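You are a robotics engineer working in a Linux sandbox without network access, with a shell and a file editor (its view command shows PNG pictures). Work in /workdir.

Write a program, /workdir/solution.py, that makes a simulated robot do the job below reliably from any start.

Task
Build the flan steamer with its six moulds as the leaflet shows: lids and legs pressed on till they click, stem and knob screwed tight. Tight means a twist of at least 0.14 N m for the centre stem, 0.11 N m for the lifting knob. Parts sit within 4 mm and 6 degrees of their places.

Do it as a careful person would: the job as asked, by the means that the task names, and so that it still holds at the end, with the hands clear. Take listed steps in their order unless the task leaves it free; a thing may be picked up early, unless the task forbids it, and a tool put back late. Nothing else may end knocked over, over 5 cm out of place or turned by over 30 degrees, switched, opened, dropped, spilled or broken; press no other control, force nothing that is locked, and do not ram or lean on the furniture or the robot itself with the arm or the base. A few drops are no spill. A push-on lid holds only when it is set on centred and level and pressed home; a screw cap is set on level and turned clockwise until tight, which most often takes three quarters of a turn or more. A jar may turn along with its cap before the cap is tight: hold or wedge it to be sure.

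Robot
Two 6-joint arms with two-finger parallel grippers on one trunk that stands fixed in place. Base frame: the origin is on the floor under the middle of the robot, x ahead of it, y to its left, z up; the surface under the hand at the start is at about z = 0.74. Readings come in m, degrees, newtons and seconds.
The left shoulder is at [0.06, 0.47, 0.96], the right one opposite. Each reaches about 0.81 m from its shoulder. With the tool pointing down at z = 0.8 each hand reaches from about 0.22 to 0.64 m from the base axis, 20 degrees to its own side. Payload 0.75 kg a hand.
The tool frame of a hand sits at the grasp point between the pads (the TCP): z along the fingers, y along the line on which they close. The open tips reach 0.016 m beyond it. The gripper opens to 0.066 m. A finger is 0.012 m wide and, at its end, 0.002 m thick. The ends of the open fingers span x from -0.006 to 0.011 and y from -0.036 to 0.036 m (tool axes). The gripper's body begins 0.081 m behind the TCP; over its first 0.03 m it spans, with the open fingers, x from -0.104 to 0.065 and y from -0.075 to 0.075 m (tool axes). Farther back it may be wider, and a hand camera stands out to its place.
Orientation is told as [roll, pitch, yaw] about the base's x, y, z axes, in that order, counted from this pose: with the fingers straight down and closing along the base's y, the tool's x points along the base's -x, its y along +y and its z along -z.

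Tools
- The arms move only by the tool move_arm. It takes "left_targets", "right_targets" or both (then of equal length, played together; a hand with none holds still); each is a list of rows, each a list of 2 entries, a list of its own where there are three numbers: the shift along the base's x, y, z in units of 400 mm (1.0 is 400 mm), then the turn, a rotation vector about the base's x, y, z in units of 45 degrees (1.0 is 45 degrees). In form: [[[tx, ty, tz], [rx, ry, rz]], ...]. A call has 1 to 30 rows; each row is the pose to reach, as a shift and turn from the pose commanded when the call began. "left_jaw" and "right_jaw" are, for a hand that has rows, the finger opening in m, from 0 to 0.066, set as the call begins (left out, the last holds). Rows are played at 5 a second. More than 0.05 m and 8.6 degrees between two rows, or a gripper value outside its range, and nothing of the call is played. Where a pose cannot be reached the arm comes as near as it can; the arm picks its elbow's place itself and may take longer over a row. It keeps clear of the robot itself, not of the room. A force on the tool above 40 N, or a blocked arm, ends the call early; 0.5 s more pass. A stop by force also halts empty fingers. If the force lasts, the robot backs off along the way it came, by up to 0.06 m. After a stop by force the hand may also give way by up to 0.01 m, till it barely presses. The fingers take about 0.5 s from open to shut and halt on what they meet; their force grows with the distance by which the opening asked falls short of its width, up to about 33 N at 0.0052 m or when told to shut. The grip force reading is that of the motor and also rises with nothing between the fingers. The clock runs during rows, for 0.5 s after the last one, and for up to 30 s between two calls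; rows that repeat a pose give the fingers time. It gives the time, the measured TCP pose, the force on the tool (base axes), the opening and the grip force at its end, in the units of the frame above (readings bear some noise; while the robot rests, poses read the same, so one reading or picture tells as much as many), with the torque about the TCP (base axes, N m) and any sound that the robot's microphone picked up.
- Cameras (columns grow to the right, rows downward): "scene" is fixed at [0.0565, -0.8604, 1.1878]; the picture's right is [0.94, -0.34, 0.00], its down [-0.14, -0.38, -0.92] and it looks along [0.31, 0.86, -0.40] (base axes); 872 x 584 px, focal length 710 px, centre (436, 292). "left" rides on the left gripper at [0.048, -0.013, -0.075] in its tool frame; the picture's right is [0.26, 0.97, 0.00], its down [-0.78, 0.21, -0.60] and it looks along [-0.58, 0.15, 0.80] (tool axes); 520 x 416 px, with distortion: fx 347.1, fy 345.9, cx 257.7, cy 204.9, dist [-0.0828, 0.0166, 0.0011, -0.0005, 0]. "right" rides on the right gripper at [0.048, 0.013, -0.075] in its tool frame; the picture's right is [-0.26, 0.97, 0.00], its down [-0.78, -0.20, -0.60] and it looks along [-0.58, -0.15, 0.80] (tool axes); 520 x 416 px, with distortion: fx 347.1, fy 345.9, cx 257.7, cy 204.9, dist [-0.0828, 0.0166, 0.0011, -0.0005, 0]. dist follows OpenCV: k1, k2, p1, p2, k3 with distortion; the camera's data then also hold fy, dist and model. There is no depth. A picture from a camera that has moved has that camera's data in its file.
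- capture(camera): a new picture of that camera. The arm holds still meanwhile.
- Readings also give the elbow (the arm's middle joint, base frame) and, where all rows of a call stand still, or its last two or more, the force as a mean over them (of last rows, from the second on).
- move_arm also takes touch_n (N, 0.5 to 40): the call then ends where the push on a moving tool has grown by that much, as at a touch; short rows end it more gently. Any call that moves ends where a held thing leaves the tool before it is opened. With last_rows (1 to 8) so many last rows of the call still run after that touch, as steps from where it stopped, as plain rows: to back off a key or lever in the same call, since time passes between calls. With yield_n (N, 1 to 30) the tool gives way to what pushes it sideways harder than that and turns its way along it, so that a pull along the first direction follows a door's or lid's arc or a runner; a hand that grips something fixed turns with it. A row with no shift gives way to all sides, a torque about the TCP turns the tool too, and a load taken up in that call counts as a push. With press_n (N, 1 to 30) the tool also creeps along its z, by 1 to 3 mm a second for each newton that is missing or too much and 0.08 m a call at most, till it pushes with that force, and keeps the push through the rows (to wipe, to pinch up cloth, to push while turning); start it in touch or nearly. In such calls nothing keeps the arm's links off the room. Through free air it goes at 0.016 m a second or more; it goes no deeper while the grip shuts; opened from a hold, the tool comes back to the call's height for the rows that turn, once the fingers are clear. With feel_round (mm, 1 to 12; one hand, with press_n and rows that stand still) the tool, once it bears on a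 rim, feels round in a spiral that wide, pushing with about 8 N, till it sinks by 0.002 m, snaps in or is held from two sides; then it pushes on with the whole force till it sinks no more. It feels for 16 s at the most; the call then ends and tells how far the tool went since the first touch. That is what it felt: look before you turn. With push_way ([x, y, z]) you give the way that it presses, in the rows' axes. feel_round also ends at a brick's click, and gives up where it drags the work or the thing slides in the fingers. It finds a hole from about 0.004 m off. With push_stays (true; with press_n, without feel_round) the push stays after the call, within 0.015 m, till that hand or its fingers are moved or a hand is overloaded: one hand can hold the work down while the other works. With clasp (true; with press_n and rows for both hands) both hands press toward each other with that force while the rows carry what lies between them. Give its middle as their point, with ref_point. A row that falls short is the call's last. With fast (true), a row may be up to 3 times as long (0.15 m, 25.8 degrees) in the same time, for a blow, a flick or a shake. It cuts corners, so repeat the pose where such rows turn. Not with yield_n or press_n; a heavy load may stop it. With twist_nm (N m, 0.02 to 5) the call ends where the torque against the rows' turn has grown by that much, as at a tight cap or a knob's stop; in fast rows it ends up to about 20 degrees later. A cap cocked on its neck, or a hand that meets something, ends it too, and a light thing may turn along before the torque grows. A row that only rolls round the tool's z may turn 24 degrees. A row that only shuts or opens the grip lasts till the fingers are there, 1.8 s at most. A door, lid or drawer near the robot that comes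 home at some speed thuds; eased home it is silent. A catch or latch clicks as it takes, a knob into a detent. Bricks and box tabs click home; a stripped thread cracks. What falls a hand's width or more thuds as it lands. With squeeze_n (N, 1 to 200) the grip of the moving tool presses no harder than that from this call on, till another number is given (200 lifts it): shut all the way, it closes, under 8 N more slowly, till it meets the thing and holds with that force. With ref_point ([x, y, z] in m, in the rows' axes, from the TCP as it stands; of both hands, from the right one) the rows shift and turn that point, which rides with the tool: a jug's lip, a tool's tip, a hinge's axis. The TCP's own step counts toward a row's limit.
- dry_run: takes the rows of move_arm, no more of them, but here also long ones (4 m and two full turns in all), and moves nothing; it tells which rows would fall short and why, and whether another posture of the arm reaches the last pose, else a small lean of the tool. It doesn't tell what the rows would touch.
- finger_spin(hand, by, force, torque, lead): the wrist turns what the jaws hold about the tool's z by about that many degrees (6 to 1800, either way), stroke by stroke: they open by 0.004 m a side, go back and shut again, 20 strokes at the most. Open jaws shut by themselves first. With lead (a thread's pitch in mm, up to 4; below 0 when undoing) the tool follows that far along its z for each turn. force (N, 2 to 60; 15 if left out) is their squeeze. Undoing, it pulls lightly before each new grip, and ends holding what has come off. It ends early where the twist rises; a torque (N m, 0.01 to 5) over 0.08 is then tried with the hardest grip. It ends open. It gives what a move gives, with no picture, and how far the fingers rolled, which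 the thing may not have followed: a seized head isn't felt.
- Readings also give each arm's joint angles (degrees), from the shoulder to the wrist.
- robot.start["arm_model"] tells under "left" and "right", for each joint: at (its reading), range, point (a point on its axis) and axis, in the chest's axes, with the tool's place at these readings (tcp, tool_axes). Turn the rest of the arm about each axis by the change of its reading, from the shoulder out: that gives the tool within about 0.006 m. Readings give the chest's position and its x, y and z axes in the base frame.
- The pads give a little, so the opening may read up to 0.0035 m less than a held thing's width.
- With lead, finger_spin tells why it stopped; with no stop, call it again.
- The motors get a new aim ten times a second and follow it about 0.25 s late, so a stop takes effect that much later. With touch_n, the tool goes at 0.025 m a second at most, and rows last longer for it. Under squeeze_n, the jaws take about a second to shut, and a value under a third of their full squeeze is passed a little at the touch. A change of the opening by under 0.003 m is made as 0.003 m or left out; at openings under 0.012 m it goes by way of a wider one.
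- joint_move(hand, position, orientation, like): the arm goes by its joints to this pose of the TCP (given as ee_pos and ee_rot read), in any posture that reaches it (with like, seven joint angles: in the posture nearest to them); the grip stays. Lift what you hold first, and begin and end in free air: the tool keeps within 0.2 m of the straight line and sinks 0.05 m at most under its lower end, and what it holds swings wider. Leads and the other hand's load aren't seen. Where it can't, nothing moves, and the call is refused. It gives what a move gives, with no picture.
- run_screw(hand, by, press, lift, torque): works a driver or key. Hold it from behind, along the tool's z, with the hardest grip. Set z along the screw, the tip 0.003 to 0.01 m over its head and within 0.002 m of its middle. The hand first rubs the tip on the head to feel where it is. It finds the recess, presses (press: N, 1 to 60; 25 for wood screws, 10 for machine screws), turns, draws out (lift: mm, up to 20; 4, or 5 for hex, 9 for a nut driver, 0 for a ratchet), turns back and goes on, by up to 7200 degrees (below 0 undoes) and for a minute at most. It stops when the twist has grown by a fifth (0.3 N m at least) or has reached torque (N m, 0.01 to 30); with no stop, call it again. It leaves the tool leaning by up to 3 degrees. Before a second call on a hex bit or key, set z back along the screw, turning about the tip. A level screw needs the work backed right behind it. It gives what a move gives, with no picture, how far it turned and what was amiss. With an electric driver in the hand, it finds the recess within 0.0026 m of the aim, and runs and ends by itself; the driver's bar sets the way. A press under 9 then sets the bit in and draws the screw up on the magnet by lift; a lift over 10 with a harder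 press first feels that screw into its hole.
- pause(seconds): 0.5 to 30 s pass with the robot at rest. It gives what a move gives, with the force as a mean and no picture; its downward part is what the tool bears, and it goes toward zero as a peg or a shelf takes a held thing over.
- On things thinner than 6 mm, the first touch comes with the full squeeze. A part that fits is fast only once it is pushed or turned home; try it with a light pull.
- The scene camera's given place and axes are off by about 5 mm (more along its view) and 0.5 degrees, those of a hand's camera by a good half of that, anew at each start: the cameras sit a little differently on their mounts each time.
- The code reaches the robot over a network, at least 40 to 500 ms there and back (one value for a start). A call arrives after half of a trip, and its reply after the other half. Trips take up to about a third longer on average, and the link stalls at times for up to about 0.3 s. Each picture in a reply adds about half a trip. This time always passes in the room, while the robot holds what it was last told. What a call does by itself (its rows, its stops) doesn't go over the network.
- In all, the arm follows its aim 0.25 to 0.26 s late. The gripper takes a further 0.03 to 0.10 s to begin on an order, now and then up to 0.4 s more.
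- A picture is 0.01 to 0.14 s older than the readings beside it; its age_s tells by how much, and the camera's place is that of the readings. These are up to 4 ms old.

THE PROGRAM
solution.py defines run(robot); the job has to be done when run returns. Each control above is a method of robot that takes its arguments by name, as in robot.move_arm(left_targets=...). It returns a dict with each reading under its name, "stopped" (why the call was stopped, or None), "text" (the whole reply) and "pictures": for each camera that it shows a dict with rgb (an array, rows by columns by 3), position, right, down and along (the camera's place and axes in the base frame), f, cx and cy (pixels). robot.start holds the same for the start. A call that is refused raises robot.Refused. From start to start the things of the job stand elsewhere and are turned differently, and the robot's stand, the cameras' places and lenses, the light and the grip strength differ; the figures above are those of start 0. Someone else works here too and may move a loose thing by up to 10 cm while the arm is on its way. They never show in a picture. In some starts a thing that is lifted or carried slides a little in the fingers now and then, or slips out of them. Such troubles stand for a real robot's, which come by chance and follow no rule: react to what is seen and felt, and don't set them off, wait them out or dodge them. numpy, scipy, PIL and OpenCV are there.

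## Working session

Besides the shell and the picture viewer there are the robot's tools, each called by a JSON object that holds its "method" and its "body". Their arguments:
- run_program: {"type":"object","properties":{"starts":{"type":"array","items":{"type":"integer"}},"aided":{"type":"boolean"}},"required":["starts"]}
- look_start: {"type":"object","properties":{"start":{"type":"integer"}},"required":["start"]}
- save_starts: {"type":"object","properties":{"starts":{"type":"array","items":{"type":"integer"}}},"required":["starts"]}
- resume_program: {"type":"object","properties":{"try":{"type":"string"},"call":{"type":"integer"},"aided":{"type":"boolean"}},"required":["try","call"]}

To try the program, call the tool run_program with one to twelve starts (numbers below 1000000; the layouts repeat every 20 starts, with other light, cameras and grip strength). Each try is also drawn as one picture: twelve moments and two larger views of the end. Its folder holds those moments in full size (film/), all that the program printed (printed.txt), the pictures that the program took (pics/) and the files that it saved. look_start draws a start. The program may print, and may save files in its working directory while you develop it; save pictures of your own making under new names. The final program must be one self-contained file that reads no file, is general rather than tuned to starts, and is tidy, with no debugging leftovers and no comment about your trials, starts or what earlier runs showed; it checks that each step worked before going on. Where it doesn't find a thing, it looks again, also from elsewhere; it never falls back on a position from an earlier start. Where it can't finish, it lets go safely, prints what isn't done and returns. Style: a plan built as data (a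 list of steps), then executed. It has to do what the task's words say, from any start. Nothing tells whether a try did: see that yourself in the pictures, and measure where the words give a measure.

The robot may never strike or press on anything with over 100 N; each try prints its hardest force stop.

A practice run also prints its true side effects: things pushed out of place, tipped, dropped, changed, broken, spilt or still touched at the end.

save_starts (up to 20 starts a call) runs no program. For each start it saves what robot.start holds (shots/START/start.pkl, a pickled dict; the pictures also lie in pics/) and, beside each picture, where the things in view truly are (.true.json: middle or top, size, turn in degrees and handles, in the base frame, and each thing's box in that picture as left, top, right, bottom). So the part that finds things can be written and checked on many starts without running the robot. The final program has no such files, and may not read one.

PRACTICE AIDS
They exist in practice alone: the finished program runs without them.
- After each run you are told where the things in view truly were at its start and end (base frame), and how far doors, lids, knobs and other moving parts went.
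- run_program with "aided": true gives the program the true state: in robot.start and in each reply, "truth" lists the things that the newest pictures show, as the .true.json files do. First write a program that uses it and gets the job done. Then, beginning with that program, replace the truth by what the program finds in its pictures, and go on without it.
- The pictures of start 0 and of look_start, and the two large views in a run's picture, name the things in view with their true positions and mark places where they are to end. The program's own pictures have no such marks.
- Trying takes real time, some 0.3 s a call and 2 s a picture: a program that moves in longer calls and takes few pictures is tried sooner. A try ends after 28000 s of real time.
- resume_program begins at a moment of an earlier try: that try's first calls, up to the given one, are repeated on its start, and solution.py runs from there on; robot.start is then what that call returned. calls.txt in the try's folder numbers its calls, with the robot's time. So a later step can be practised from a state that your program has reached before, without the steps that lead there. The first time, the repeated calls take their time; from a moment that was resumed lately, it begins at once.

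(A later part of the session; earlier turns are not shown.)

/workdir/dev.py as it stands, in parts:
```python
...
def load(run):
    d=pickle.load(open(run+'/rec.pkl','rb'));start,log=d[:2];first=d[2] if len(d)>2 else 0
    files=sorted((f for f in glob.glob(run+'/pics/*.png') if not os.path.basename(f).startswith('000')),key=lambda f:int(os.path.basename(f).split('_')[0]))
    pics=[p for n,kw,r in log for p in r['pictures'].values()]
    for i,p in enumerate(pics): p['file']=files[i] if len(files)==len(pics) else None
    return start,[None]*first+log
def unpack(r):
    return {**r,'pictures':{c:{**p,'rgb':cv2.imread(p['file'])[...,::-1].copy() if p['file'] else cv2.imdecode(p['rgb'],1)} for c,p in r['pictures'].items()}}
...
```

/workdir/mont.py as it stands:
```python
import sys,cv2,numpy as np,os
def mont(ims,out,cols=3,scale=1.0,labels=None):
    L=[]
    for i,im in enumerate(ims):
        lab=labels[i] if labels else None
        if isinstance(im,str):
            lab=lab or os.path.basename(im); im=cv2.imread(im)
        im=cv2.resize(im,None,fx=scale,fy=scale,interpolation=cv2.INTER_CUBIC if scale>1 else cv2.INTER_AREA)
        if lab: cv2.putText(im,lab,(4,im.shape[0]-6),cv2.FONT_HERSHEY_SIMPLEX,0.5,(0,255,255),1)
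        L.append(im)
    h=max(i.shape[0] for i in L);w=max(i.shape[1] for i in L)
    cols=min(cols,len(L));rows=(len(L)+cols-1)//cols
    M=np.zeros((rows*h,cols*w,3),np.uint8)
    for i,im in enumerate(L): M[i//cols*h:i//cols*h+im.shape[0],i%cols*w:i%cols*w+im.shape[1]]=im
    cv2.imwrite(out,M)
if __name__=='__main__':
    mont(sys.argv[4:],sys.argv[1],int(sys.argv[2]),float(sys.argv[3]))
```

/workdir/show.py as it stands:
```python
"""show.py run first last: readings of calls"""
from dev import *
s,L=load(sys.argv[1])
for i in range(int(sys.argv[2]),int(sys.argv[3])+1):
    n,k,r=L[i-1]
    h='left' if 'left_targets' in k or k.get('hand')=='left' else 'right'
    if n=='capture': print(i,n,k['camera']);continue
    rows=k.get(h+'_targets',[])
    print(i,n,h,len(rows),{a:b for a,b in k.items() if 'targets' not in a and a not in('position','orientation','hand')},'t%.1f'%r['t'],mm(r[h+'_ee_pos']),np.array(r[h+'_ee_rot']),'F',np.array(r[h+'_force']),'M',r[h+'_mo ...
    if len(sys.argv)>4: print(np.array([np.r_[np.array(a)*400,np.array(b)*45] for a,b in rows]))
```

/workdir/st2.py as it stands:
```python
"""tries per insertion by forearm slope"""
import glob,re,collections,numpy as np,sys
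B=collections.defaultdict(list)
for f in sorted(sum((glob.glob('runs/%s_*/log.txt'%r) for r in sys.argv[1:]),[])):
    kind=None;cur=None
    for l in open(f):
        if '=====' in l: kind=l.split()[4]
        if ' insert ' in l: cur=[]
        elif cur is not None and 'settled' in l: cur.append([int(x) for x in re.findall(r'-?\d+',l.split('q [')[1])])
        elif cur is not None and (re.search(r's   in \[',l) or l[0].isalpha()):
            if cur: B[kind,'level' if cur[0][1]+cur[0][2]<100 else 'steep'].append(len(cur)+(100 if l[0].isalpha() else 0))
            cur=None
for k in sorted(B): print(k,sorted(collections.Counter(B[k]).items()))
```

{"method": "run_program", "body": {"starts": [62,78,98,68,88,77,66,63,69,64,76,82], "aided": true}}

```text
start 62: the program ran to its end; ended at 1251 s after 642 calls; force stops 0; side effects: none; picture: runs/034_start62/film.png
truly, at the start (base frame, m): steamer base middle [0.539, -0.091, 0.753], turned -109.0 degrees; pudding mould middle [0.551, 0.288, 0.765], turned -10.0 degrees; pudding mould middle [0.721, 0.143, 0.761], turned -73.0 degrees; pudding mould middle [0.575, 0.105, 0.765], turned -90.0 degrees; pudding mould middle [0.488, 0.375, 0.761], turned -39.0 degrees; pudding mould middle [0.363, 0.367, 0.761], turned -173.0 degrees; pudding mould middle [0.492, 0.098, 0.765], turned 29.0 degrees; steamer shelf middle [0.54, -0.305, 0.756], turned -90.0 degrees; mould lid middle [0.36, 0.202, 0.755], turned -131.0 degrees; mould lid middle [0.529, 0.196, 0.755], turned 31.0 degrees; mould lid middle [0.373, 0.103, 0.755], turned -90.0 degrees; mould lid middle [0.373, -0.263, 0.755], turned -90.0 degrees; mould lid middle [0.365, -0.346, 0.755], turned -73.0 degrees; mould lid middle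 [0.379, -0.534, 0.751], turned 88.0 degrees; shelf leg middle [0.595, -0.423, 0.782], turned -90.0 degrees; shelf leg middle [0.56, -0.467, 0.782], turned -90.0 degrees
truly, at the end (base frame, m): steamer base middle [0.359, -0.04, 0.753], turned -91.0 degrees; pudding mould middle [0.308, -0.039, 0.774], turned -68.0 degrees; pudding mould middle [0.308, -0.039, 0.845], turned -41.0 degrees; pudding mould middle [0.386, 0.005, 0.845], turned -142.0 degrees; pudding mould middle [0.386, 0.005, 0.774], turned -82.0 degrees; pudding mould middle [0.385, -0.086, 0.774], turned 116.0 degrees; pudding mould middle [0.385, -0.086, 0.845], turned 4.0 degrees; steamer shelf middle [0.359, -0.04, 0.833], turned -91.0 degrees; mould lid middle [0.386, 0.005, 0.8], turned -133.0 degrees; mould lid middle [0.386, 0.005, 0.871], turned -31.0 degrees; mould lid middle [0.308, -0.039, 0.871], turned -151.0 degrees; mould lid middle [0.385, -0.086, 0.871], turned -91.0 degrees; mould lid middle [0.385, -0.086, 0.8], turned -29.0 degrees; mould lid middle [0.308, -0.039, 0.8], turned 176.0 degrees; shelf leg middle [0.325, -0.098, 0.792], turned -31.0 degrees; shelf leg middle [0.327, 0.019, 0.792], turned -32.0 degrees
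The steamer is built.

start 78: the program ran to its end; ended at 1363 s after 682 calls; force stops 0; side effects: none; picture: runs/034_start78/film.png
truly, at the start (base frame, m): steamer base middle [0.575, 0.071, 0.753], turned -106.0 degrees; pudding mould middle [0.598, 0.444, 0.765], turned 109.0 degrees; pudding mould middle [0.792, 0.36, 0.761], turned -170.0 degrees; pudding mould middle [0.611, 0.25, 0.765], turned -92.0 degrees; pudding mould middle [0.497, 0.46, 0.765], turned 15.0 degrees; pudding mould middle [0.514, 0.342, 0.765], turned -92.0 degrees; pudding mould middle [0.524, 0.238, 0.765], turned 82.0 degrees; steamer shelf middle [0.589, -0.155, 0.756], turned -90.0 degrees; mould lid middle [0.415, 0.437, 0.755], turned -92.0 degrees; mould lid middle [0.412, 0.345, 0.755], turned -92.0 degrees; mould lid middle [0.409, 0.253, 0.755], turned -92.0 degrees; mould lid middle [0.423, -0.113, 0.755], turned -90.0 degrees; mould lid middle [0.423, -0.205, 0.755], turned -90.0 degrees; mould lid middle [0.405, -0.287, 0.755], turned -173.0 degrees; shelf leg middle [0.645, -0.273, 0.782], turned -90.0 degrees; shelf leg middle [0.61, -0.317, 0.782], turned -90.0 degrees
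truly, at the end (base frame, m): steamer base middle [0.403, 0.035, 0.753], turned -94.0 degrees; pudding mould middle [0.427, -0.012, 0.845], turned 58.0 degrees; pudding mould middle [0.352, 0.039, 0.845], turned -136.0 degrees; pudding mould middle [0.433, 0.078, 0.845], turned 179.0 degrees; pudding mould middle [0.426, -0.012, 0.774], turned -32.0 degrees; pudding mould middle [0.433, 0.078, 0.774], turned -129.0 degrees; pudding mould middle [0.352, 0.039, 0.774], turned 42.0 degrees; steamer shelf middle [0.403, 0.035, 0.833], turned -94.0 degrees; mould lid middle [0.352, 0.039, 0.8], turned -139.0 degrees; mould lid middle [0.433, 0.078, 0.8], turned -140.0 degrees; mould lid middle [0.433, 0.078, 0.871], turned -95.0 degrees; mould lid middle [0.427, -0.012, 0.871], turned -109.0 degrees; mould lid middle [0.352, 0.039, 0.871], turned -63.0 degrees; mould lid middle [0.426, -0.012, 0.8], turned -160.0 degrees; shelf leg middle [0.365, -0.021, 0.792], turned -48.0 degrees; shelf leg middle [0.374, 0.096, 0.792], turned -139.0 degrees
set_up base: a base is not where it was
set_up base: a base is not where it was
The steamer is built.

start 98: the program ran to its end; ended at 1235 s after 717 calls; force stops 0; side effects: none; picture: runs/034_start98/film.png
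truly, at the start (base frame, m): steamer base middle [0.575, 0.071, 0.753], turned -106.0 degrees; pudding mould middle [0.598, 0.444, 0.765], turned 109.0 degrees; pudding mould middle [0.792, 0.36, 0.761], turned -170.0 degrees; pudding mould middle [0.611, 0.25, 0.765], turned -92.0 degrees; pudding mould middle [0.497, 0.46, 0.765], turned 15.0 degrees; pudding mould middle [0.514, 0.343, 0.765], turned -92.0 degrees; pudding mould middle [0.524, 0.238, 0.765], turned 82.0 degrees; steamer shelf middle [0.59, -0.155, 0.756], turned -90.0 degrees; mould lid middle [0.414, 0.437, 0.755], turned -92.0 degrees; mould lid middle [0.412, 0.345, 0.755], turned -92.0 degrees; mould lid middle [0.409, 0.253, 0.755], turned -92.0 degrees; mould lid middle [0.423, -0.113, 0.755], turned -90.0 degrees; mould lid middle [0.423, -0.205, 0.755], turned -90.0 degrees; mould lid middle [0.405, -0.287, 0.755], turned -173.0 degrees; shelf leg middle [0.645, -0.273, 0.782], turned -90.0 degrees; shelf leg middle [0.61, -0.317, 0.782], turned -90.0 degrees
truly, at the end (base frame, m): steamer base middle [0.41, 0.039, 0.753], turned -94.0 degrees; pudding mould middle [0.359, 0.043, 0.845], turned -127.0 degrees; pudding mould middle [0.44, 0.083, 0.845], turned -173.0 degrees; pudding mould middle [0.433, -0.008, 0.774], turned -43.0 degrees; pudding mould middle [0.439, 0.082, 0.774], turned -130.0 degrees; pudding mould middle [0.359, 0.043, 0.774], turned 52.0 degrees; steamer shelf middle [0.41, 0.039, 0.833], turned -94.0 degrees; mould lid middle [0.359, 0.043, 0.8], turned -138.0 degrees; mould lid middle [0.439, 0.082, 0.8], turned -125.0 degrees; mould lid middle [0.44, 0.083, 0.871], turned -110.0 degrees; mould lid middle [0.434, -0.007, 0.871], turned -123.0 degrees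; mould lid middle [0.359, 0.043, 0.871], turned -63.0 degrees; mould lid middle [0.433, -0.008, 0.8], turned -176.0 degrees; shelf leg middle [0.372, -0.017, 0.792], turned -49.0 degrees; shelf leg middle [0.381, 0.1, 0.792], turned -138.0 degrees; shelf leg middle [0.478, 0.034, 0.792], turned 26.0 degrees
set_up base: a base is not where it was
put_on shelf: a part slipped out
The steamer is built.

start 68: the program ran to its end; ended at 1251 s after 626 calls; force stops 0; side effects: none; picture: runs/034_start68/film.png
truly, at the start (base frame, m): steamer base middle [0.516, 0.093, 0.753], turned -86.0 degrees; pudding mould middle [0.598, 0.426, 0.765], turned -160.0 degrees; pudding mould middle [0.663, 0.334, 0.761], turned 100.0 degrees; pudding mould middle [0.604, 0.248, 0.765], turned -19.0 degrees; pudding mould middle [0.512, 0.358, 0.765], turned 37.0 degrees; pudding mould middle [0.43, 0.518, 0.761], turned -91.0 degrees; pudding mould middle [0.449, 0.227, 0.765], turned 11.0 degrees; steamer shelf middle [0.539, -0.155, 0.756], turned -90.0 degrees; mould lid middle [0.373, 0.437, 0.755], turned -90.0 degrees; mould lid middle [0.414, 0.355, 0.755], turned 12.0 degrees; mould lid middle [0.373, 0.253, 0.755], turned -90.0 degrees; mould lid middle [0.373, -0.113, 0.755], turned -90.0 degrees; mould lid middle [0.373, -0.205, 0.755], turned -90.0 degrees; mould lid middle [0.369, -0.383, 0.751], turned 103.0 degrees; shelf leg middle [0.595, -0.273, 0.782], turned -90.0 degrees; shelf leg middle [0.56, -0.317, 0.782], turned -90.0 degrees
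truly, at the end (base frame, m): steamer base middle [0.369, 0.028, 0.753], turned -91.0 degrees; pudding mould middle [0.395, -0.016, 0.845], turned 123.0 degrees; pudding mould middle [0.318, 0.029, 0.845], turned 40.0 degrees; pudding mould middle [0.396, 0.074, 0.845], turned -97.0 degrees; pudding mould middle [0.318, 0.029, 0.774], turned -14.0 degrees; pudding mould middle [0.395, -0.018, 0.774], turned -160.0 degrees; steamer shelf middle [0.369, 0.028, 0.833], turned -90.0 degrees; mould lid middle [0.318, 0.029, 0.8], turned -150.0 degrees; mould lid middle [0.396, 0.073, 0.8], turned -19.0 degrees; mould lid middle [0.396, 0.074, 0.871], turned -105.0 degrees; mould lid middle [0.395, -0.016, 0.871], turned 150.0 degrees; mould lid middle [0.318, 0.029, 0.871], turned -75.0 degrees; mould lid middle [0.395, -0.018, 0.8], turned -167.0 degrees; shelf leg middle [0.335, -0.031, 0.792], turned -60.0 degrees; shelf leg middle [0.336, 0.087, 0.792], turned 164.0 degrees; shelf leg middle [0.438, 0.027, 0.792], turned 75.0 degrees
The steamer is built.

start 88: the program ran to its end; ended at 1357 s after 712 calls; force stops 0; side effects: none; picture: runs/034_start88/film.png
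truly, at the start (base frame, m): steamer base middle [0.516, 0.093, 0.753], turned -86.0 degrees; pudding mould middle [0.598, 0.426, 0.765], turned -160.0 degrees; pudding mould middle [0.663, 0.334, 0.761], turned 100.0 degrees; pudding mould middle [0.604, 0.248, 0.765], turned -19.0 degrees; pudding mould middle [0.512, 0.358, 0.765], turned 37.0 degrees; pudding mould middle [0.43, 0.518, 0.761], turned -91.0 degrees; pudding mould middle [0.449, 0.227, 0.765], turned 11.0 degrees; steamer shelf middle [0.539, -0.155, 0.756], turned -90.0 degrees; mould lid middle [0.373, 0.437, 0.755], turned -90.0 degrees; mould lid middle [0.414, 0.355, 0.755], turned 12.0 degrees; mould lid middle [0.373, 0.253, 0.755], turned -90.0 degrees; mould lid middle [0.373, -0.113, 0.755], turned -90.0 degrees; mould lid middle [0.373, -0.205, 0.755], turned -90.0 degrees; shelf leg middle [0.595, -0.273, 0.782], turned -90.0 degrees; shelf leg middle [0.56, -0.317, 0.782], turned -90.0 degrees; shelf leg middle [0.525, -0.273, 0.782], turned -90.0 degrees
truly, at the end (base frame, m): steamer base middle [0.36, 0.023, 0.753], turned -89.0 degrees; pudding mould middle [0.387, -0.022, 0.845], turned 127.0 degrees; pudding mould middle [0.309, 0.021, 0.845], turned 51.0 degrees; pudding mould middle [0.386, 0.068, 0.845], turned -103.0 degrees; pudding mould middle [0.309, 0.021, 0.774], turned -23.0 degrees; pudding mould middle [0.388, -0.022, 0.774], turned -154.0 degrees; pudding mould middle [0.386, 0.068, 0.774], turned -8.0 degrees; steamer shelf middle [0.36, 0.022, 0.833], turned -89.0 degrees; mould lid middle [0.309, 0.021, 0.8], turned -148.0 degrees; mould lid middle [0.386, 0.068, 0.8], turned -17.0 degrees; mould lid middle [0.386, 0.068, 0.871], turned -118.0 degrees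; mould lid middle [0.387, -0.022, 0.871], turned 137.0 degrees; mould lid middle [0.309, 0.021, 0.871], turned -58.0 degrees; mould lid middle [0.388, -0.022, 0.8], turned -165.0 degrees; shelf leg middle [0.328, -0.037, 0.792], turned -59.0 degrees; shelf leg middle [0.326, 0.081, 0.792], turned 166.0 degrees
The steamer is built.

start 77: the program ran to its end; ended at 901 s after 541 calls; force stops 0; side effects: none; picture: runs/034_start77/film.png
truly, at the start (base frame, m): steamer base middle [0.508, 0.052, 0.753], turned -101.0 degrees; pudding mould middle [0.699, 0.422, 0.761], turned -97.0 degrees; pudding mould middle [0.697, 0.339, 0.761], turned 0.0 degrees; pudding mould middle [0.588, 0.256, 0.765], turned 15.0 degrees; pudding mould middle [0.325, 0.524, 0.761], turned -105.0 degrees; pudding mould middle [0.456, 0.343, 0.765], turned -89.0 degrees; pudding mould middle [0.457, 0.253, 0.765], turned -89.0 degrees; steamer shelf middle [0.54, -0.155, 0.756], turned -90.0 degrees; mould lid middle [0.341, 0.387, 0.755], turned -98.0 degrees; mould lid middle [0.487, 0.433, 0.755], turned 120.0 degrees; mould lid middle [0.355, 0.25, 0.755], turned -89.0 degrees; mould lid middle [0.389, -0.118, 0.755], turned 75.0 degrees; mould lid middle [0.389, -0.208, 0.755], turned -178.0 degrees; mould lid middle [0.373, -0.297, 0.755], turned -90.0 degrees; shelf leg middle [0.595, -0.273, 0.782], turned -90.0 degrees; shelf leg middle [0.56, -0.317, 0.782], turned -90.0 degrees
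truly, at the end (base frame, m): steamer base middle [0.508, 0.052, 0.753], turned -101.0 degrees; pudding mould middle [0.699, 0.422, 0.761], turned -97.0 degrees; pudding mould middle [0.697, 0.339, 0.761], turned 0.0 degrees; pudding mould middle [0.588, 0.256, 0.765], turned 15.0 degrees; pudding mould middle [0.325, 0.524, 0.761], turned -105.0 degrees; pudding mould middle [0.456, 0.343, 0.765], turned -89.0 degrees; pudding mould middle [0.457, 0.253, 0.765], turned -89.0 degrees; steamer shelf middle [0.54, -0.155, 0.756], turned -90.0 degrees; mould lid middle [0.341, 0.387, 0.755], turned -98.0 degrees; mould lid middle [0.487, 0.433, 0.755], turned 120.0 degrees; mould lid middle [0.355, 0.25, 0.755], turned -89.0 degrees; mould lid middle [0.389, -0.118, 0.755], turned 75.0 degrees; mould lid middle [0.389, -0.208, 0.755], turned -178.0 degrees; mould lid middle [0.373, -0.297, 0.755], turned -90.0 degrees; shelf leg middle [0.595, -0.273, 0.782], turned -90.0 degrees; shelf leg middle [0.56, -0.317, 0.782], turned -90.0 degrees
survey parts: the two trays were not found
survey parts: the two trays were not found
survey parts: the two trays were not found
survey parts: the two trays were not found
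...13
survey parts: the two trays were not found
survey parts: the two trays were not found
Stopped: 12 attempts failed. Not done: survey parts, set_up base, put_on mould, put_on lid

start 66: the program ran to its end; ended at 1226 s after 635 calls; force stops 0; side effects: none; picture: runs/034_start66/film.png
truly, at the start (base frame, m): steamer base middle [0.536, 0.0, 0.753], turned -102.0 degrees; pudding mould middle [0.753, 0.394, 0.761], turned -83.0 degrees; pudding mould middle [0.567, 0.353, 0.765], turned -8.0 degrees; pudding mould middle [0.683, 0.305, 0.761], turned 76.0 degrees; pudding mould middle [0.449, 0.276, 0.765], turned 80.0 degrees; pudding mould middle [0.464, 0.475, 0.761], turned -110.0 degrees; pudding mould middle [0.49, 0.178, 0.765], turned -76.0 degrees; steamer shelf middle [0.539, -0.205, 0.756], turned -90.0 degrees; mould lid middle [0.373, 0.387, 0.755], turned -90.0 degrees; mould lid middle [0.373, 0.295, 0.755], turned -90.0 degrees; mould lid middle [0.373, 0.203, 0.755], turned -90.0 degrees; mould lid middle [0.373, -0.163, 0.755], turned -90.0 degrees; mould lid middle [0.373, -0.255, 0.755], turned -90.0 degrees; mould lid middle [0.351, -0.361, 0.755], turned 127.0 degrees; shelf leg middle [0.595, -0.323, 0.782], turned -90.0 degrees; shelf leg middle [0.56, -0.367, 0.782], turned -90.0 degrees
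truly, at the end (base frame, m): steamer base middle [0.359, -0.022, 0.753], turned -88.0 degrees; pudding mould middle [0.384, 0.022, 0.845], turned -167.0 degrees; pudding mould middle [0.308, -0.025, 0.845], turned 38.0 degrees; pudding mould middle [0.385, 0.023, 0.774], turned 44.0 degrees; pudding mould middle [0.388, -0.066, 0.774], turned -171.0 degrees; pudding mould middle [0.308, -0.024, 0.774], turned -112.0 degrees; steamer shelf middle [0.359, -0.023, 0.833], turned -88.0 degrees; mould lid middle [0.385, 0.023, 0.8], turned -134.0 degrees; mould lid middle [0.388, -0.066, 0.8], turned -119.0 degrees; mould lid middle [0.384, 0.022, 0.871], turned -89.0 degrees; mould lid middle [0.387, -0.067, 0.871], turned 46.0 degrees; mould lid middle [0.308, -0.025, 0.871], turned -59.0 degrees; mould lid middle [0.308, -0.024, 0.8], turned 127.0 degrees; shelf leg middle [0.328, -0.082, 0.792], turned -59.0 degrees; shelf leg middle [0.324, 0.036, 0.792], turned -44.0 degrees; shelf leg middle [0.428, -0.02, 0.792], turned 167.0 degrees
The steamer is built.

start 63: the program ran to its end; ended at 1282 s after 623 calls; force stops 0; side effects: none; picture: runs/034_start63/film.png
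truly, at the start (base frame, m): steamer base middle [0.498, -0.126, 0.753], turned -118.0 degrees; pudding mould middle [0.554, 0.223, 0.765], turned -114.0 degrees; pudding mould middle [0.669, 0.143, 0.761], turned 153.0 degrees; pudding mould middle [0.575, 0.055, 0.765], turned -90.0 degrees; pudding mould middle [0.475, 0.235, 0.765], turned -90.0 degrees; pudding mould middle [0.503, 0.126, 0.765], turned 173.0 degrees; pudding mould middle [0.475, 0.055, 0.765], turned -90.0 degrees; steamer shelf middle [0.553, -0.342, 0.756], turned 89.0 degrees; mould lid middle [0.414, 0.15, 0.755], turned 102.0 degrees; mould lid middle [0.457, 0.327, 0.751], turned 122.0 degrees; mould lid middle [0.373, 0.053, 0.755], turned -90.0 degrees; mould lid middle [0.373, -0.313, 0.755], turned -90.0 degrees; mould lid middle [0.373, -0.405, 0.755], turned -90.0 degrees; mould lid middle [0.35, -0.499, 0.755], turned -27.0 degrees; shelf leg middle [0.595, -0.473, 0.782], turned -90.0 degrees; shelf leg middle [0.56, -0.517, 0.782], turned -90.0 degrees
truly, at the end (base frame, m): steamer base middle [0.359, -0.093, 0.753], turned -88.0 degrees; pudding mould middle [0.308, -0.094, 0.774], turned -149.0 degrees; pudding mould middle [0.384, -0.047, 0.845], turned 104.0 degrees; pudding mould middle [0.307, -0.094, 0.845], turned -99.0 degrees; pudding mould middle [0.387, -0.137, 0.774], turned 154.0 degrees; pudding mould middle [0.385, -0.047, 0.774], turned 168.0 degrees; pudding mould middle [0.386, -0.137, 0.845], turned -105.0 degrees; steamer shelf middle [0.36, -0.092, 0.833], turned 152.0 degrees; mould lid middle [0.384, -0.047, 0.871], turned 89.0 degrees; mould lid middle [0.385, -0.047, 0.8], turned 122.0 degrees; mould lid middle [0.386, -0.137, 0.871], turned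 -118.0 degrees; mould lid middle [0.307, -0.094, 0.871], turned -73.0 degrees; mould lid middle [0.308, -0.094, 0.8], turned -27.0 degrees; shelf leg middle [0.324, -0.035, 0.792], turned -13.0 degrees; shelf leg middle [0.428, -0.091, 0.792], turned -119.0 degrees; centre stem middle [0.36, -0.093, 0.831], turned -55.0 degrees
The steamer is built.

start 69: the program ran to its end; ended at 1241 s after 657 calls; force stops 0; side effects: none; picture: runs/034_start69/film.png
truly, at the start (base frame, m): steamer base middle [0.45, -0.028, 0.753], turned -114.0 degrees; pudding mould middle [0.53, 0.358, 0.765], turned -173.0 degrees; pudding mould middle [0.712, 0.222, 0.761], turned -180.0 degrees; pudding mould middle [0.532, 0.252, 0.765], turned -94.0 degrees; pudding mould middle [0.316, 0.42, 0.761], turned 104.0 degrees; pudding mould middle [0.453, 0.222, 0.765], turned 87.0 degrees; pudding mould middle [0.457, 0.124, 0.765], turned -65.0 degrees; steamer shelf middle [0.489, -0.255, 0.756], turned -90.0 degrees; mould lid middle [0.418, 0.32, 0.755], turned 11.0 degrees; mould lid middle [0.312, 0.242, 0.755], turned -90.0 degrees; mould lid middle [0.312, 0.15, 0.755], turned -90.0 degrees; mould lid middle [0.323, -0.213, 0.755], turned -90.0 degrees; mould lid middle [0.29, -0.484, 0.751], turned -88.0 degrees; mould lid middle [0.317, -0.299, 0.755], turned -154.0 degrees; shelf leg middle [0.545, -0.373, 0.782], turned -90.0 degrees; shelf leg middle [0.51, -0.417, 0.782], turned -90.0 degrees
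truly, at the end (base frame, m): steamer base middle [0.301, -0.02, 0.753], turned -90.0 degrees; pudding mould middle [0.327, 0.025, 0.774], turned 132.0 degrees; pudding mould middle [0.327, 0.025, 0.845], turned 112.0 degrees; pudding mould middle [0.327, -0.065, 0.845], turned -146.0 degrees; pudding mould middle [0.327, -0.064, 0.774], turned 55.0 degrees; pudding mould middle [0.25, -0.02, 0.774], turned 63.0 degrees; pudding mould middle [0.249, -0.02, 0.845], turned -53.0 degrees; steamer shelf middle [0.301, -0.02, 0.833], turned -90.0 degrees; mould lid middle [0.327, 0.025, 0.871], turned -33.0 degrees; mould lid middle [0.327, 0.025, 0.8], turned -91.0 degrees; mould lid middle [0.249, -0.02, 0.871], turned -165.0 degrees; mould lid middle [0.327, -0.065, 0.871], turned -60.0 degrees; mould lid middle [0.327, -0.064, 0.8], turned 78.0 degrees; mould lid middle [0.25, -0.02, 0.8], turned -124.0 degrees; shelf leg middle [0.268, -0.079, 0.792], turned -45.0 degrees; shelf leg middle [0.369, -0.019, 0.792], turned -17.0 degrees
put_on mould: a mould is not where it was
The steamer is built.

start 64: the program ran to its end; ended at 880 s after 456 calls; force stops 0; side effects: none; picture: runs/034_start64/film.png
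truly, at the start (base frame, m): steamer base middle [0.492, 0.008, 0.753], turned -90.0 degrees; pudding mould middle [0.753, 0.375, 0.761], turned -146.0 degrees; pudding mould middle [0.575, 0.295, 0.765], turned -90.0 degrees; pudding mould middle [0.592, 0.198, 0.765], turned -180.0 degrees; pudding mould middle [0.499, 0.376, 0.765], turned 93.0 degrees; pudding mould middle [0.364, 0.377, 0.765], turned 178.0 degrees; pudding mould middle [0.472, 0.186, 0.765], turned 110.0 degrees; steamer shelf middle [0.539, -0.205, 0.756], turned -90.0 degrees; mould lid middle [0.342, 0.473, 0.751], turned -62.0 degrees; mould lid middle [0.429, 0.291, 0.755], turned 75.0 degrees; mould lid middle [0.373, 0.203, 0.755], turned -90.0 degrees; mould lid middle [0.373, -0.163, 0.755], turned -90.0 degrees; mould lid middle [0.373, -0.255, 0.755], turned -90.0 degrees; mould lid middle [0.405, -0.356, 0.755], turned -142.0 degrees; shelf leg middle [0.595, -0.323, 0.782], turned -90.0 degrees; shelf leg middle [0.56, -0.367, 0.782], turned -90.0 degrees
truly, at the end (base frame, m): steamer base middle [0.357, -0.017, 0.753], turned -91.0 degrees; pudding mould middle [0.753, 0.375, 0.761], turned -146.0 degrees; pudding mould middle [0.575, 0.295, 0.765], turned -90.0 degrees; pudding mould middle [0.592, 0.198, 0.765], turned -180.0 degrees; pudding mould middle [0.384, 0.027, 0.774], turned 41.0 degrees; pudding mould middle [0.383, -0.062, 0.774], turned 119.0 degrees; pudding mould middle [0.306, -0.016, 0.774], turned 40.0 degrees; steamer shelf middle [0.357, -0.017, 0.833], turned -91.0 degrees; mould lid middle [0.306, -0.016, 0.8], turned 163.0 degrees; mould lid middle [0.429, 0.291, 0.755], turned 75.0 degrees; mould lid middle [0.373, 0.203, 0.755], turned -90.0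 degrees; mould lid middle [0.373, -0.163, 0.755], turned -90.0 degrees; mould lid middle [0.384, 0.027, 0.8], turned -61.0 degrees; mould lid middle [0.383, -0.062, 0.8], turned 112.0 degrees; shelf leg middle [0.324, 0.042, 0.792], turned -59.0 degrees; shelf leg middle [0.425, -0.018, 0.792], turned 30.0 degrees
put_on mould: a mould is not where it was
put_on stem: a part slipped out
Stopped: no stem was found. Not done: put_on stem, tighten stem, put_on mould, put_on lid,

start 76: the program ran to its end; ended at 1425 s after 709 calls; force stops 0; side effects: none; picture: runs/034_start76/film.png
truly, at the start (base frame, m): steamer base middle [0.553, -0.052, 0.753], turned -85.0 degrees; pudding mould middle [0.663, 0.284, 0.761], turned 102.0 degrees; pudding mould middle [0.575, 0.195, 0.765], turned -90.0 degrees; pudding mould middle [0.575, 0.105, 0.765], turned -90.0 degrees; pudding mould middle [0.322, 0.372, 0.761], turned -113.0 degrees; pudding mould middle [0.495, 0.235, 0.765], turned -26.0 degrees; pudding mould middle [0.457, 0.08, 0.765], turned 71.0 degrees; steamer shelf middle [0.539, -0.305, 0.756], turned -90.0 degrees; mould lid middle [0.373, 0.287, 0.755], turned -90.0 degrees; mould lid middle [0.373, 0.195, 0.755], turned -90.0 degrees; mould lid middle [0.373, 0.103, 0.755], turned -90.0 degrees; mould lid middle [0.373, -0.263, 0.755], turned -90.0 degrees; mould lid middle [0.373, -0.355, 0.755], turned -90.0 degrees; mould lid middle [0.373, -0.447, 0.755], turned -90.0 degrees; shelf leg middle [0.595, -0.423, 0.782], turned -90.0 degrees; shelf leg middle [0.56, -0.467, 0.782], turned -90.0 degrees
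truly, at the end (base frame, m): steamer base middle [0.355, -0.048, 0.753], turned -89.0 degrees; pudding mould middle [0.304, -0.049, 0.845], turned 50.0 degrees; pudding mould middle [0.382, -0.093, 0.845], turned -140.0 degrees; pudding mould middle [0.38, -0.002, 0.845], turned -138.0 degrees; pudding mould middle [0.383, -0.093, 0.774], turned 106.0 degrees; pudding mould middle [0.381, -0.003, 0.774], turned -63.0 degrees; pudding mould middle [0.304, -0.05, 0.774], turned 48.0 degrees; steamer shelf middle [0.355, -0.048, 0.833], turned -89.0 degrees; mould lid middle [0.381, -0.003, 0.8], turned -119.0 degrees; mould lid middle [0.38, -0.002, 0.871], turned -103.0 degrees; mould lid middle [0.382, -0.093, 0.871], turned -87.0 degrees; mould lid middle [0.304, -0.049, 0.871], turned -58.0 degrees; mould lid middle [0.383, -0.093, 0.8], turned -59.0 degrees; mould lid middle [0.304, -0.05, 0.8], turned -104.0 degrees; shelf leg middle [0.323, -0.108, 0.792], turned -28.0 degrees; shelf leg middle [0.424, -0.047, 0.792], turned 2.0 degrees
put_on lid: the lid has turned too far in the fingers
put_on lid: the lid has turned too far in the fingers
The steamer is built.

start 82: the program ran to its end; ended at 1118 s after 619 calls; force stops 0; side effects: none; picture: runs/034_start82/film.png
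truly, at the start (base frame, m): steamer base middle [0.539, -0.091, 0.753], turned -109.0 degrees; pudding mould middle [0.551, 0.288, 0.765], turned -10.0 degrees; pudding mould middle [0.721, 0.143, 0.761], turned -73.0 degrees; pudding mould middle [0.575, 0.105, 0.765], turned -90.0 degrees; pudding mould middle [0.488, 0.375, 0.761], turned -39.0 degrees; pudding mould middle [0.363, 0.367, 0.761], turned -173.0 degrees; pudding mould middle [0.492, 0.098, 0.765], turned 29.0 degrees; steamer shelf middle [0.54, -0.305, 0.756], turned -90.0 degrees; mould lid middle [0.36, 0.202, 0.755], turned -131.0 degrees; mould lid middle [0.529, 0.196, 0.755], turned 31.0 degrees; mould lid middle [0.373, 0.103, 0.755], turned -90.0 degrees; mould lid middle [0.373, -0.263, 0.755], turned -90.0 degrees; mould lid middle [0.365, -0.346, 0.755], turned -73.0 degrees; mould lid middle [0.379, -0.534, 0.751], turned 88.0 degrees; shelf leg middle [0.595, -0.423, 0.782], turned -90.0 degrees; shelf leg middle [0.56, -0.467, 0.782], turned -90.0 degrees
truly, at the end (base frame, m): steamer base middle [0.36, -0.032, 0.753], turned -91.0 degrees; pudding mould middle [0.309, -0.031, 0.774], turned -57.0 degrees; pudding mould middle [0.309, -0.031, 0.845], turned -38.0 degrees; pudding mould middle [0.387, 0.013, 0.845], turned -147.0 degrees; pudding mould middle [0.388, 0.012, 0.774], turned -72.0 degrees; pudding mould middle [0.387, -0.077, 0.774], turned 131.0 degrees; steamer shelf middle [0.36, -0.032, 0.833], turned -91.0 degrees; mould lid middle [0.388, 0.012, 0.8], turned -147.0 degrees; mould lid middle [0.387, 0.013, 0.871], turned 59.0 degrees; mould lid middle [0.309, -0.031, 0.871], turned 28.0 degrees; mould lid middle [0.386, -0.077, 0.871], turned -61.0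 degrees; mould lid middle [0.387, -0.077, 0.8], turned -43.0 degrees; mould lid middle [0.309, -0.031, 0.8], turned -153.0 degrees; shelf leg middle [0.328, 0.027, 0.792], turned -31.0 degrees; shelf leg middle [0.429, -0.033, 0.792], turned -2.0 degrees; centre stem middle [0.361, -0.032, 0.831], turned -46.0 degrees
The steamer is built.
```

```bash
cd /workdir; python st2.py 034; cat src/50_room.py; ls runs/034_start77/pics | head -30 | tr '\n' ' '
```

```text
('knob', 'level') [(1, 7), (3, 2)]
('knob', 'steep') [(1, 1)]
('leg', 'level') [(1, 6), (2, 1)]
('leg', 'steep') [(1, 26)]
('lid', 'level') [(1, 20), (2, 1), (101, 1), (103, 1)]
('lid', 'steep') [(1, 42)]
('mould', 'level') [(1, 9)]
('mould', 'steep') [(1, 54)]
('shelf', 'level') [(1, 4)]
('shelf', 'steep') [(1, 7)]
('stem', 'level') [(2, 9), (3, 1)]


# ---------------------------------------------------------------- the room

COUNTS = {"base": 1, "shelf": 1, "lid": 6, "mould": 6, "stem": 1, "knob": 1, "leg": 3}


def doubt(kind, across, along, tip, turn):
    """Sigmas of a part's pose; the turn of a round part does not count."""
    return spread(across, along, tip, turn if kind in ("base", "shelf", "knob") else 0.001)


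def around(point, radius):
    return norm((MAP - point)[..., :2]) < radius


class Room:
    """What has been found: the parts, the trays and the leaflet."""

    def __init__(self, belief):
        self.belief = belief
        self.lost = [Part(belief, kind, np.eye(4), np.zeros(6)) for kind, n in COUNTS.items() for _ in range(n)]
        self.base = self.lost[0]
        self.parts = []
        self.pins = []  # where the legs and the stem stood on their tray
        self.last_seen = {}
        self.in_tray = self.in_table = -np.ones(MAP.shape[:2], np.float32)
        self.leaflet = frame((0.6, 0, TABLE_Z)), 0.3

    def steamer(self):
        """The base, then all that has been put on it."""
        return [self.base] + [part for part in self.parts if part.rides_on(self.base) and part is not self.base]

    def loose(self, kind):
        return [part for part in self.parts if part.kind == kind and part.parent is None]

    def forget(self, part):
        self.last_seen[part.kind] = part.place()
        part.put(None, part.pose(), np.zeros(6))
        self.parts.remove(part)
        self.lost.insert(0, part)

    def read_table(self, views):
        """Finds the blue trays, the table between them, and the foot of the white leaflet."""
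        red, _, blue = cv2.split(table_picture(views) + 1)
        blueness = (blue - red) / (blue + red)
        trays = [cv2.boxPoints(cv2.minAreaRect(corners)) for corners in patches(blueness > 0.12, 0.025)[:2]]
        if len(trays) < 2:
            raise Trouble("the two trays were not found")
        self.in_tray = depth_inside(trays)
        self.in_table = depth_inside([cv2.convexHull(np.vstack(trays))])
        table = MAP[self.in_table > 0]
        wood = np.median(blueness[(self.in_table > 0) & (self.in_tray < 0)])
        behind = (self.in_table < 0) & (MAP[..., 0] > table[:, 0].mean())
        self.leaflet = frame((table[:, 0].max() + 0.06, table[:, 1].mean(), TABLE_Z)), 0.3
        for corners in patches(behind & (blueness > wood / 2) & (red > 70), 0.01)[:1]:
            ends = MAP[tuple(cv2.approxPolyDP(corners, 5, True)[:, 0, ::-1].T)]
            left, right = max(zip(ends, np.roll(ends, 1, 0)), key=lambda pair: pair[0][1] - pair[1][1])
            self.leaflet = frame((left + right) / 2, rot_z(bearing(left - right) - np.pi / 2)), norm(left - right) / 2

    def floor(self, point):
        """The height of what a thing stands on there, and how sure that is in mm."""
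        depth = on_map(self.in_tray, point)
        return (TRAY_Z if depth > 0 else TABLE_Z), (0.3 if abs(depth) > 0.012 else 2.0)

    def columns(self, without=None):
        """The parts as upright columns: x, y, top, radius."""
        found = [np.zeros((0, 4))]
        for part in self.parts:
            if part is not without:
                pose, radii = part.pose(), part.shape.discs[:, 3]
                tops = apply(pose, part.shape.discs[:, :3]) + np.outer(radii * np.sin(tilt(pose)), UP)
                found.append(np.c_[tops, radii])
        return np.vstack(found)

    def gaps(self, without=None):
        """For each place of the map, how far it is to the nearest part."""
        free = np.ones(MAP.shape[:2], np.uint8)
        for x, y, _, radius in (self.columns(without) - (*MAP[0, 0], 0)) / GRID:
            cv2.circle(free, (round(y), round(x)), round(radius), 0, -1)
        return GRID * cv2.distanceTransform(free, cv2.DIST_L2, 5)

    def free_for(self, part, margin):
        """The places of the map where a part would stand level and this clear of other things."""
        radius = part.shape.radius
        free = (self.gaps(part) > radius + margin) & (np.abs(self.in_tray) > radius + 0.012)
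        for pin in self.pins:
            free &= ~around(pin, radius + 0.012)
        return free

    def best_spot(self, allowed, cost):
        """The pose on the table or a tray at the allowed place of least cost."""
        if not allowed.any():
            raise Trouble("there is no free place on the table")
        point = MAP[allowed][cost[allowed].argmin()]
        return frame((*point[:2], self.floor(point)[0]))

    def candidates(self, kind, views, area, count):
        if kind in ("base", "shelf"):
            wider = cv2.dilate(area.astype(np.uint8), np.ones((55, 55), np.uint8)) > 0
            scores, turns = spider_map(score_map(views, SEAT, wider))
        else:
            scores, turns = score_map(views, SHAPES[kind], area), np.zeros(area.shape)
        return [frame((*MAP[index][:2], self.floor(MAP[index])[0]), rot_z(turns[index] + more * DEG))
                for score, index in peaks(scores * area, count, 0.015) if score > 0.1
                for more in ((0, 15, 30) if kind == "knob" else (0,))]

    def try_at(self, part, pose, views, across):
        """Fits the part near a pose to the views; gives how well they bear it out."""
        part.put(None, pose, doubt(part.kind, across, self.floor(pose[:3, 3])[1], 0.1, 5))
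        shares = [fit(view.recalled(), [part], self.parts, 0.5, int(4 * across)) for view in views]
        shares = [share for share in shares if share is not None]
        return sum(shares) / (len(shares) + 0.15)

    def calibrate(self, views):
        """Finds the base between the trays in the view that shows it best, and learns from the other
        views of it how far the arms are from their readings."""
        between = (self.in_tray < -0.02) & (self.in_table > -0.04)
        known, trials = self.belief.snapshot(), []
        for view in views:
            for pose in self.candidates("base", [view], between, 2):
                share = self.try_at(self.base, pose, [view], 20)
                trials.append((share * (on_map(self.in_tray, self.base.place()) < 0), pose, view))
                self.belief.restore(known)
            if any(share > 0.8 for share, _, _ in trials):
                break
        for _, pose, first in sorted(trials, key=lambda trial: -trial[0])[:4]:
            self.try_at(self.base, pose, [first], 20)
            matched = [first]
            for view in views * 2:
                if view not in matched and (fit(view.recalled(), [self.base], need=0.6, tries=60) or 0) >= 0.6:
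                    matched.append(view)
            if all(sum(view.camera is other.camera for view in matched) >= 2 for other in views):
                self.parts.append(self.lost.pop(0))
                return
            self.belief.restore(known)
        raise Trouble("the base was not found")

    def locate(self, kind, views, area):
        """Looks in the views for the lost parts of a kind. Gives the likeliest places that it turned down."""
        lost = [part for part in self.lost if part.kind == kind]
        room = min(SHAPES[kind].radius, 0.03) - 5 * MM
        poses = self.candidates(kind, views, area & (self.gaps() > room), 2 * len(lost) + 4) if lost else []
        tried = [(1.0, pose) for pose in poses]
        for need in (0.68, 0.52):
            waiting, tried = sorted(tried, key=lambda entry: -entry[0]), []
            for share, pose in waiting:
                if not lost or on_map(self.gaps(), pose[:3, 3]) < room:
                    continue
                known = self.belief.snapshot()
                share = self.try_at(lost[0], pose, views, 3) if share > need else share
                if share > need and on_map(self.gaps(), lost[0].place()) > room:
                    self.lost.remove(lost[0])
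                    self.parts.append(lost.pop(0))
                else:
                    self.belief.restore(known)
                    tried.append((share, pose))
        return [pose[:3, 3] for _, pose in tried[:3]]
000_left.json 000_left.png 000_right.json 000_right.png 000_scene.json 000_scene.png 003_right.json 003_right.png 007_left.json 007_left.png 010_right.json 010_right.png 012_right.json 012_right.png 015_right.json 015_right.png 017_right.json 017_right.png 020_right.json 020_right.png 022_right.json 022_right.png 025_right.json 025_right.png 027_right.json 027_right.png 030_left.json 030_left.png 033_left.json 033_left.png 
```

```bash
cd /workdir; grep -B12 -A8 -m1 "slipped out" runs/034_start64/log.txt | cut -c1-220; ls runs/034_start64/film | tr '\n' ' '
```

```text
 329  555s   in [-0.2  1.   0.5] tilt 0.1 push 9.7
 333  559s    sight base 10 s2.0 0.75 [357.3 -22.  739.3]
 333  559s    sight shelf 1 s0.0 0.83 [ 0.1  0.5 81.5]
 333  559s   seated [0.1 0.5 0.5]
 333  559s ===== put_on stem cpu 116
 333  559s take stem right [ 471.9 -372.   743.9] yaw 15 lean -0
 336  566s    sight stem 1 s3.0 0.82 [ 472.3 -371.9  743.7]
 338  568s    sight stem 1 s0.7 0.76 [ 472.7 -372.1  743.7]
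 338  568s   settled [0.3 0.3 0.2] q [13 22 97  2 60  0]
 339  570s   closed 22.2
 340  571s  insert [357.3 -21.9 753.8] yaw 15 lean -0
  #341 move_arm STOP stopped in row 4 (right hand): the held thing left the tool; the commanded pose is now the measured one stopped in row 4 (right hand): the held thing left the tool; the commanded pose is now the meas
put_on stem: a part slipped out
 344  577s SEARCH stem [ 476.2 -348.4  807.8]
 351  591s SEARCH stem [ 514. -410.  744.]
Stopped: no stem was found. Not done: put_on stem, tighten stem, put_on mould, put_on lid, put_on knob, tighten knob
 456  880s END cpu 165
00_0s.png 01_24s.png 02_97s.png 03_126s.png 04_165s.png 05_206s.png 06_295s.png 07_370s.png 08_461s.png 09_568s.png 10_793s.png 11_880s.png 
```

```bash
cd /workdir; python show.py runs/034_start64 339 343 | cut -c1-170; R=runs/034_start64; ls $R/pics/*.png | grep "/3[345]" | xargs -n1 basename | tr '\n' ' '; python - <<'E'
from dev import *
s,L=load('runs/034_start64')
ims=[]
for i in range(344,352):
    n,k,r=L[i-1]
    if n=='capture': ims.append(unpack(r)['pictures'][k['camera']]['rgb'][::-1,::-1,::-1])
f=cv2.imread('runs/034_start64/film/11_880s.png');print(f.shape)
s,L=load('runs/034_start77')
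jm=[unpack(r)['pictures'][k['camera']]['rgb'][::-1,::-1,::-1] for n,k,r in L[:45] if n=='capture']
cv2.imwrite('tmp/m.png',np.vstack([np.hstack(ims[:3]),np.hstack([jm[2],jm[4],jm[10]])]))
E
```

```text
339 move_arm right 2 {'right_jaw': 0.0} t569.7 [ 478.4 -365.6  872.2] [ 1.6 -0.8 12.4] F [-0.1 -0.5 -0.7] M [0.08, -0.15, -0.01] w22.2 q [13 22 97  2 60  0]
340 move_arm right 5 {} t571.3 [ 477.  -365.5  895.4] [ 1.7 -0.4 12.5] F [-1.2  0.7 -5.7] M [-0.02, -0.17, -0.04] w22.2 q [13 20 96  2 64  0]
341 move_arm right 19 {} t573.3 [ 481.7 -340.7  936.5] [ 1.8 -0.9 16.5] F [-1.1  0.2 -0.5] M [-0.02, -0.1, -0.01] w0.0 q [16 18 89  2 72 -1]
342 joint_move right 0 {'like': [16.2, 18.5, 0.0, 88.9, 1.9, 71.8, -0.9]} t574.1 [ 481.6 -341.2  936.6] [ 1.7 -0.8 16.5] F [-2.5 -0.3 -2.2] M [0.07, -0.16, -0.02] w0.0 q 
343 move_arm right 2 {'right_jaw': 0.016} t575.1 [ 481.6 -341.8  937. ] [ 1.5 -0.8 16.6] F [-0.9 -0.7 -1.4] M [0.1, -0.15, 0.03] w16.1 q [16 18 89  2 72 -1]
332_right.png 348_right.png 350_right.png 357_right.png (400, 640, 3)
```

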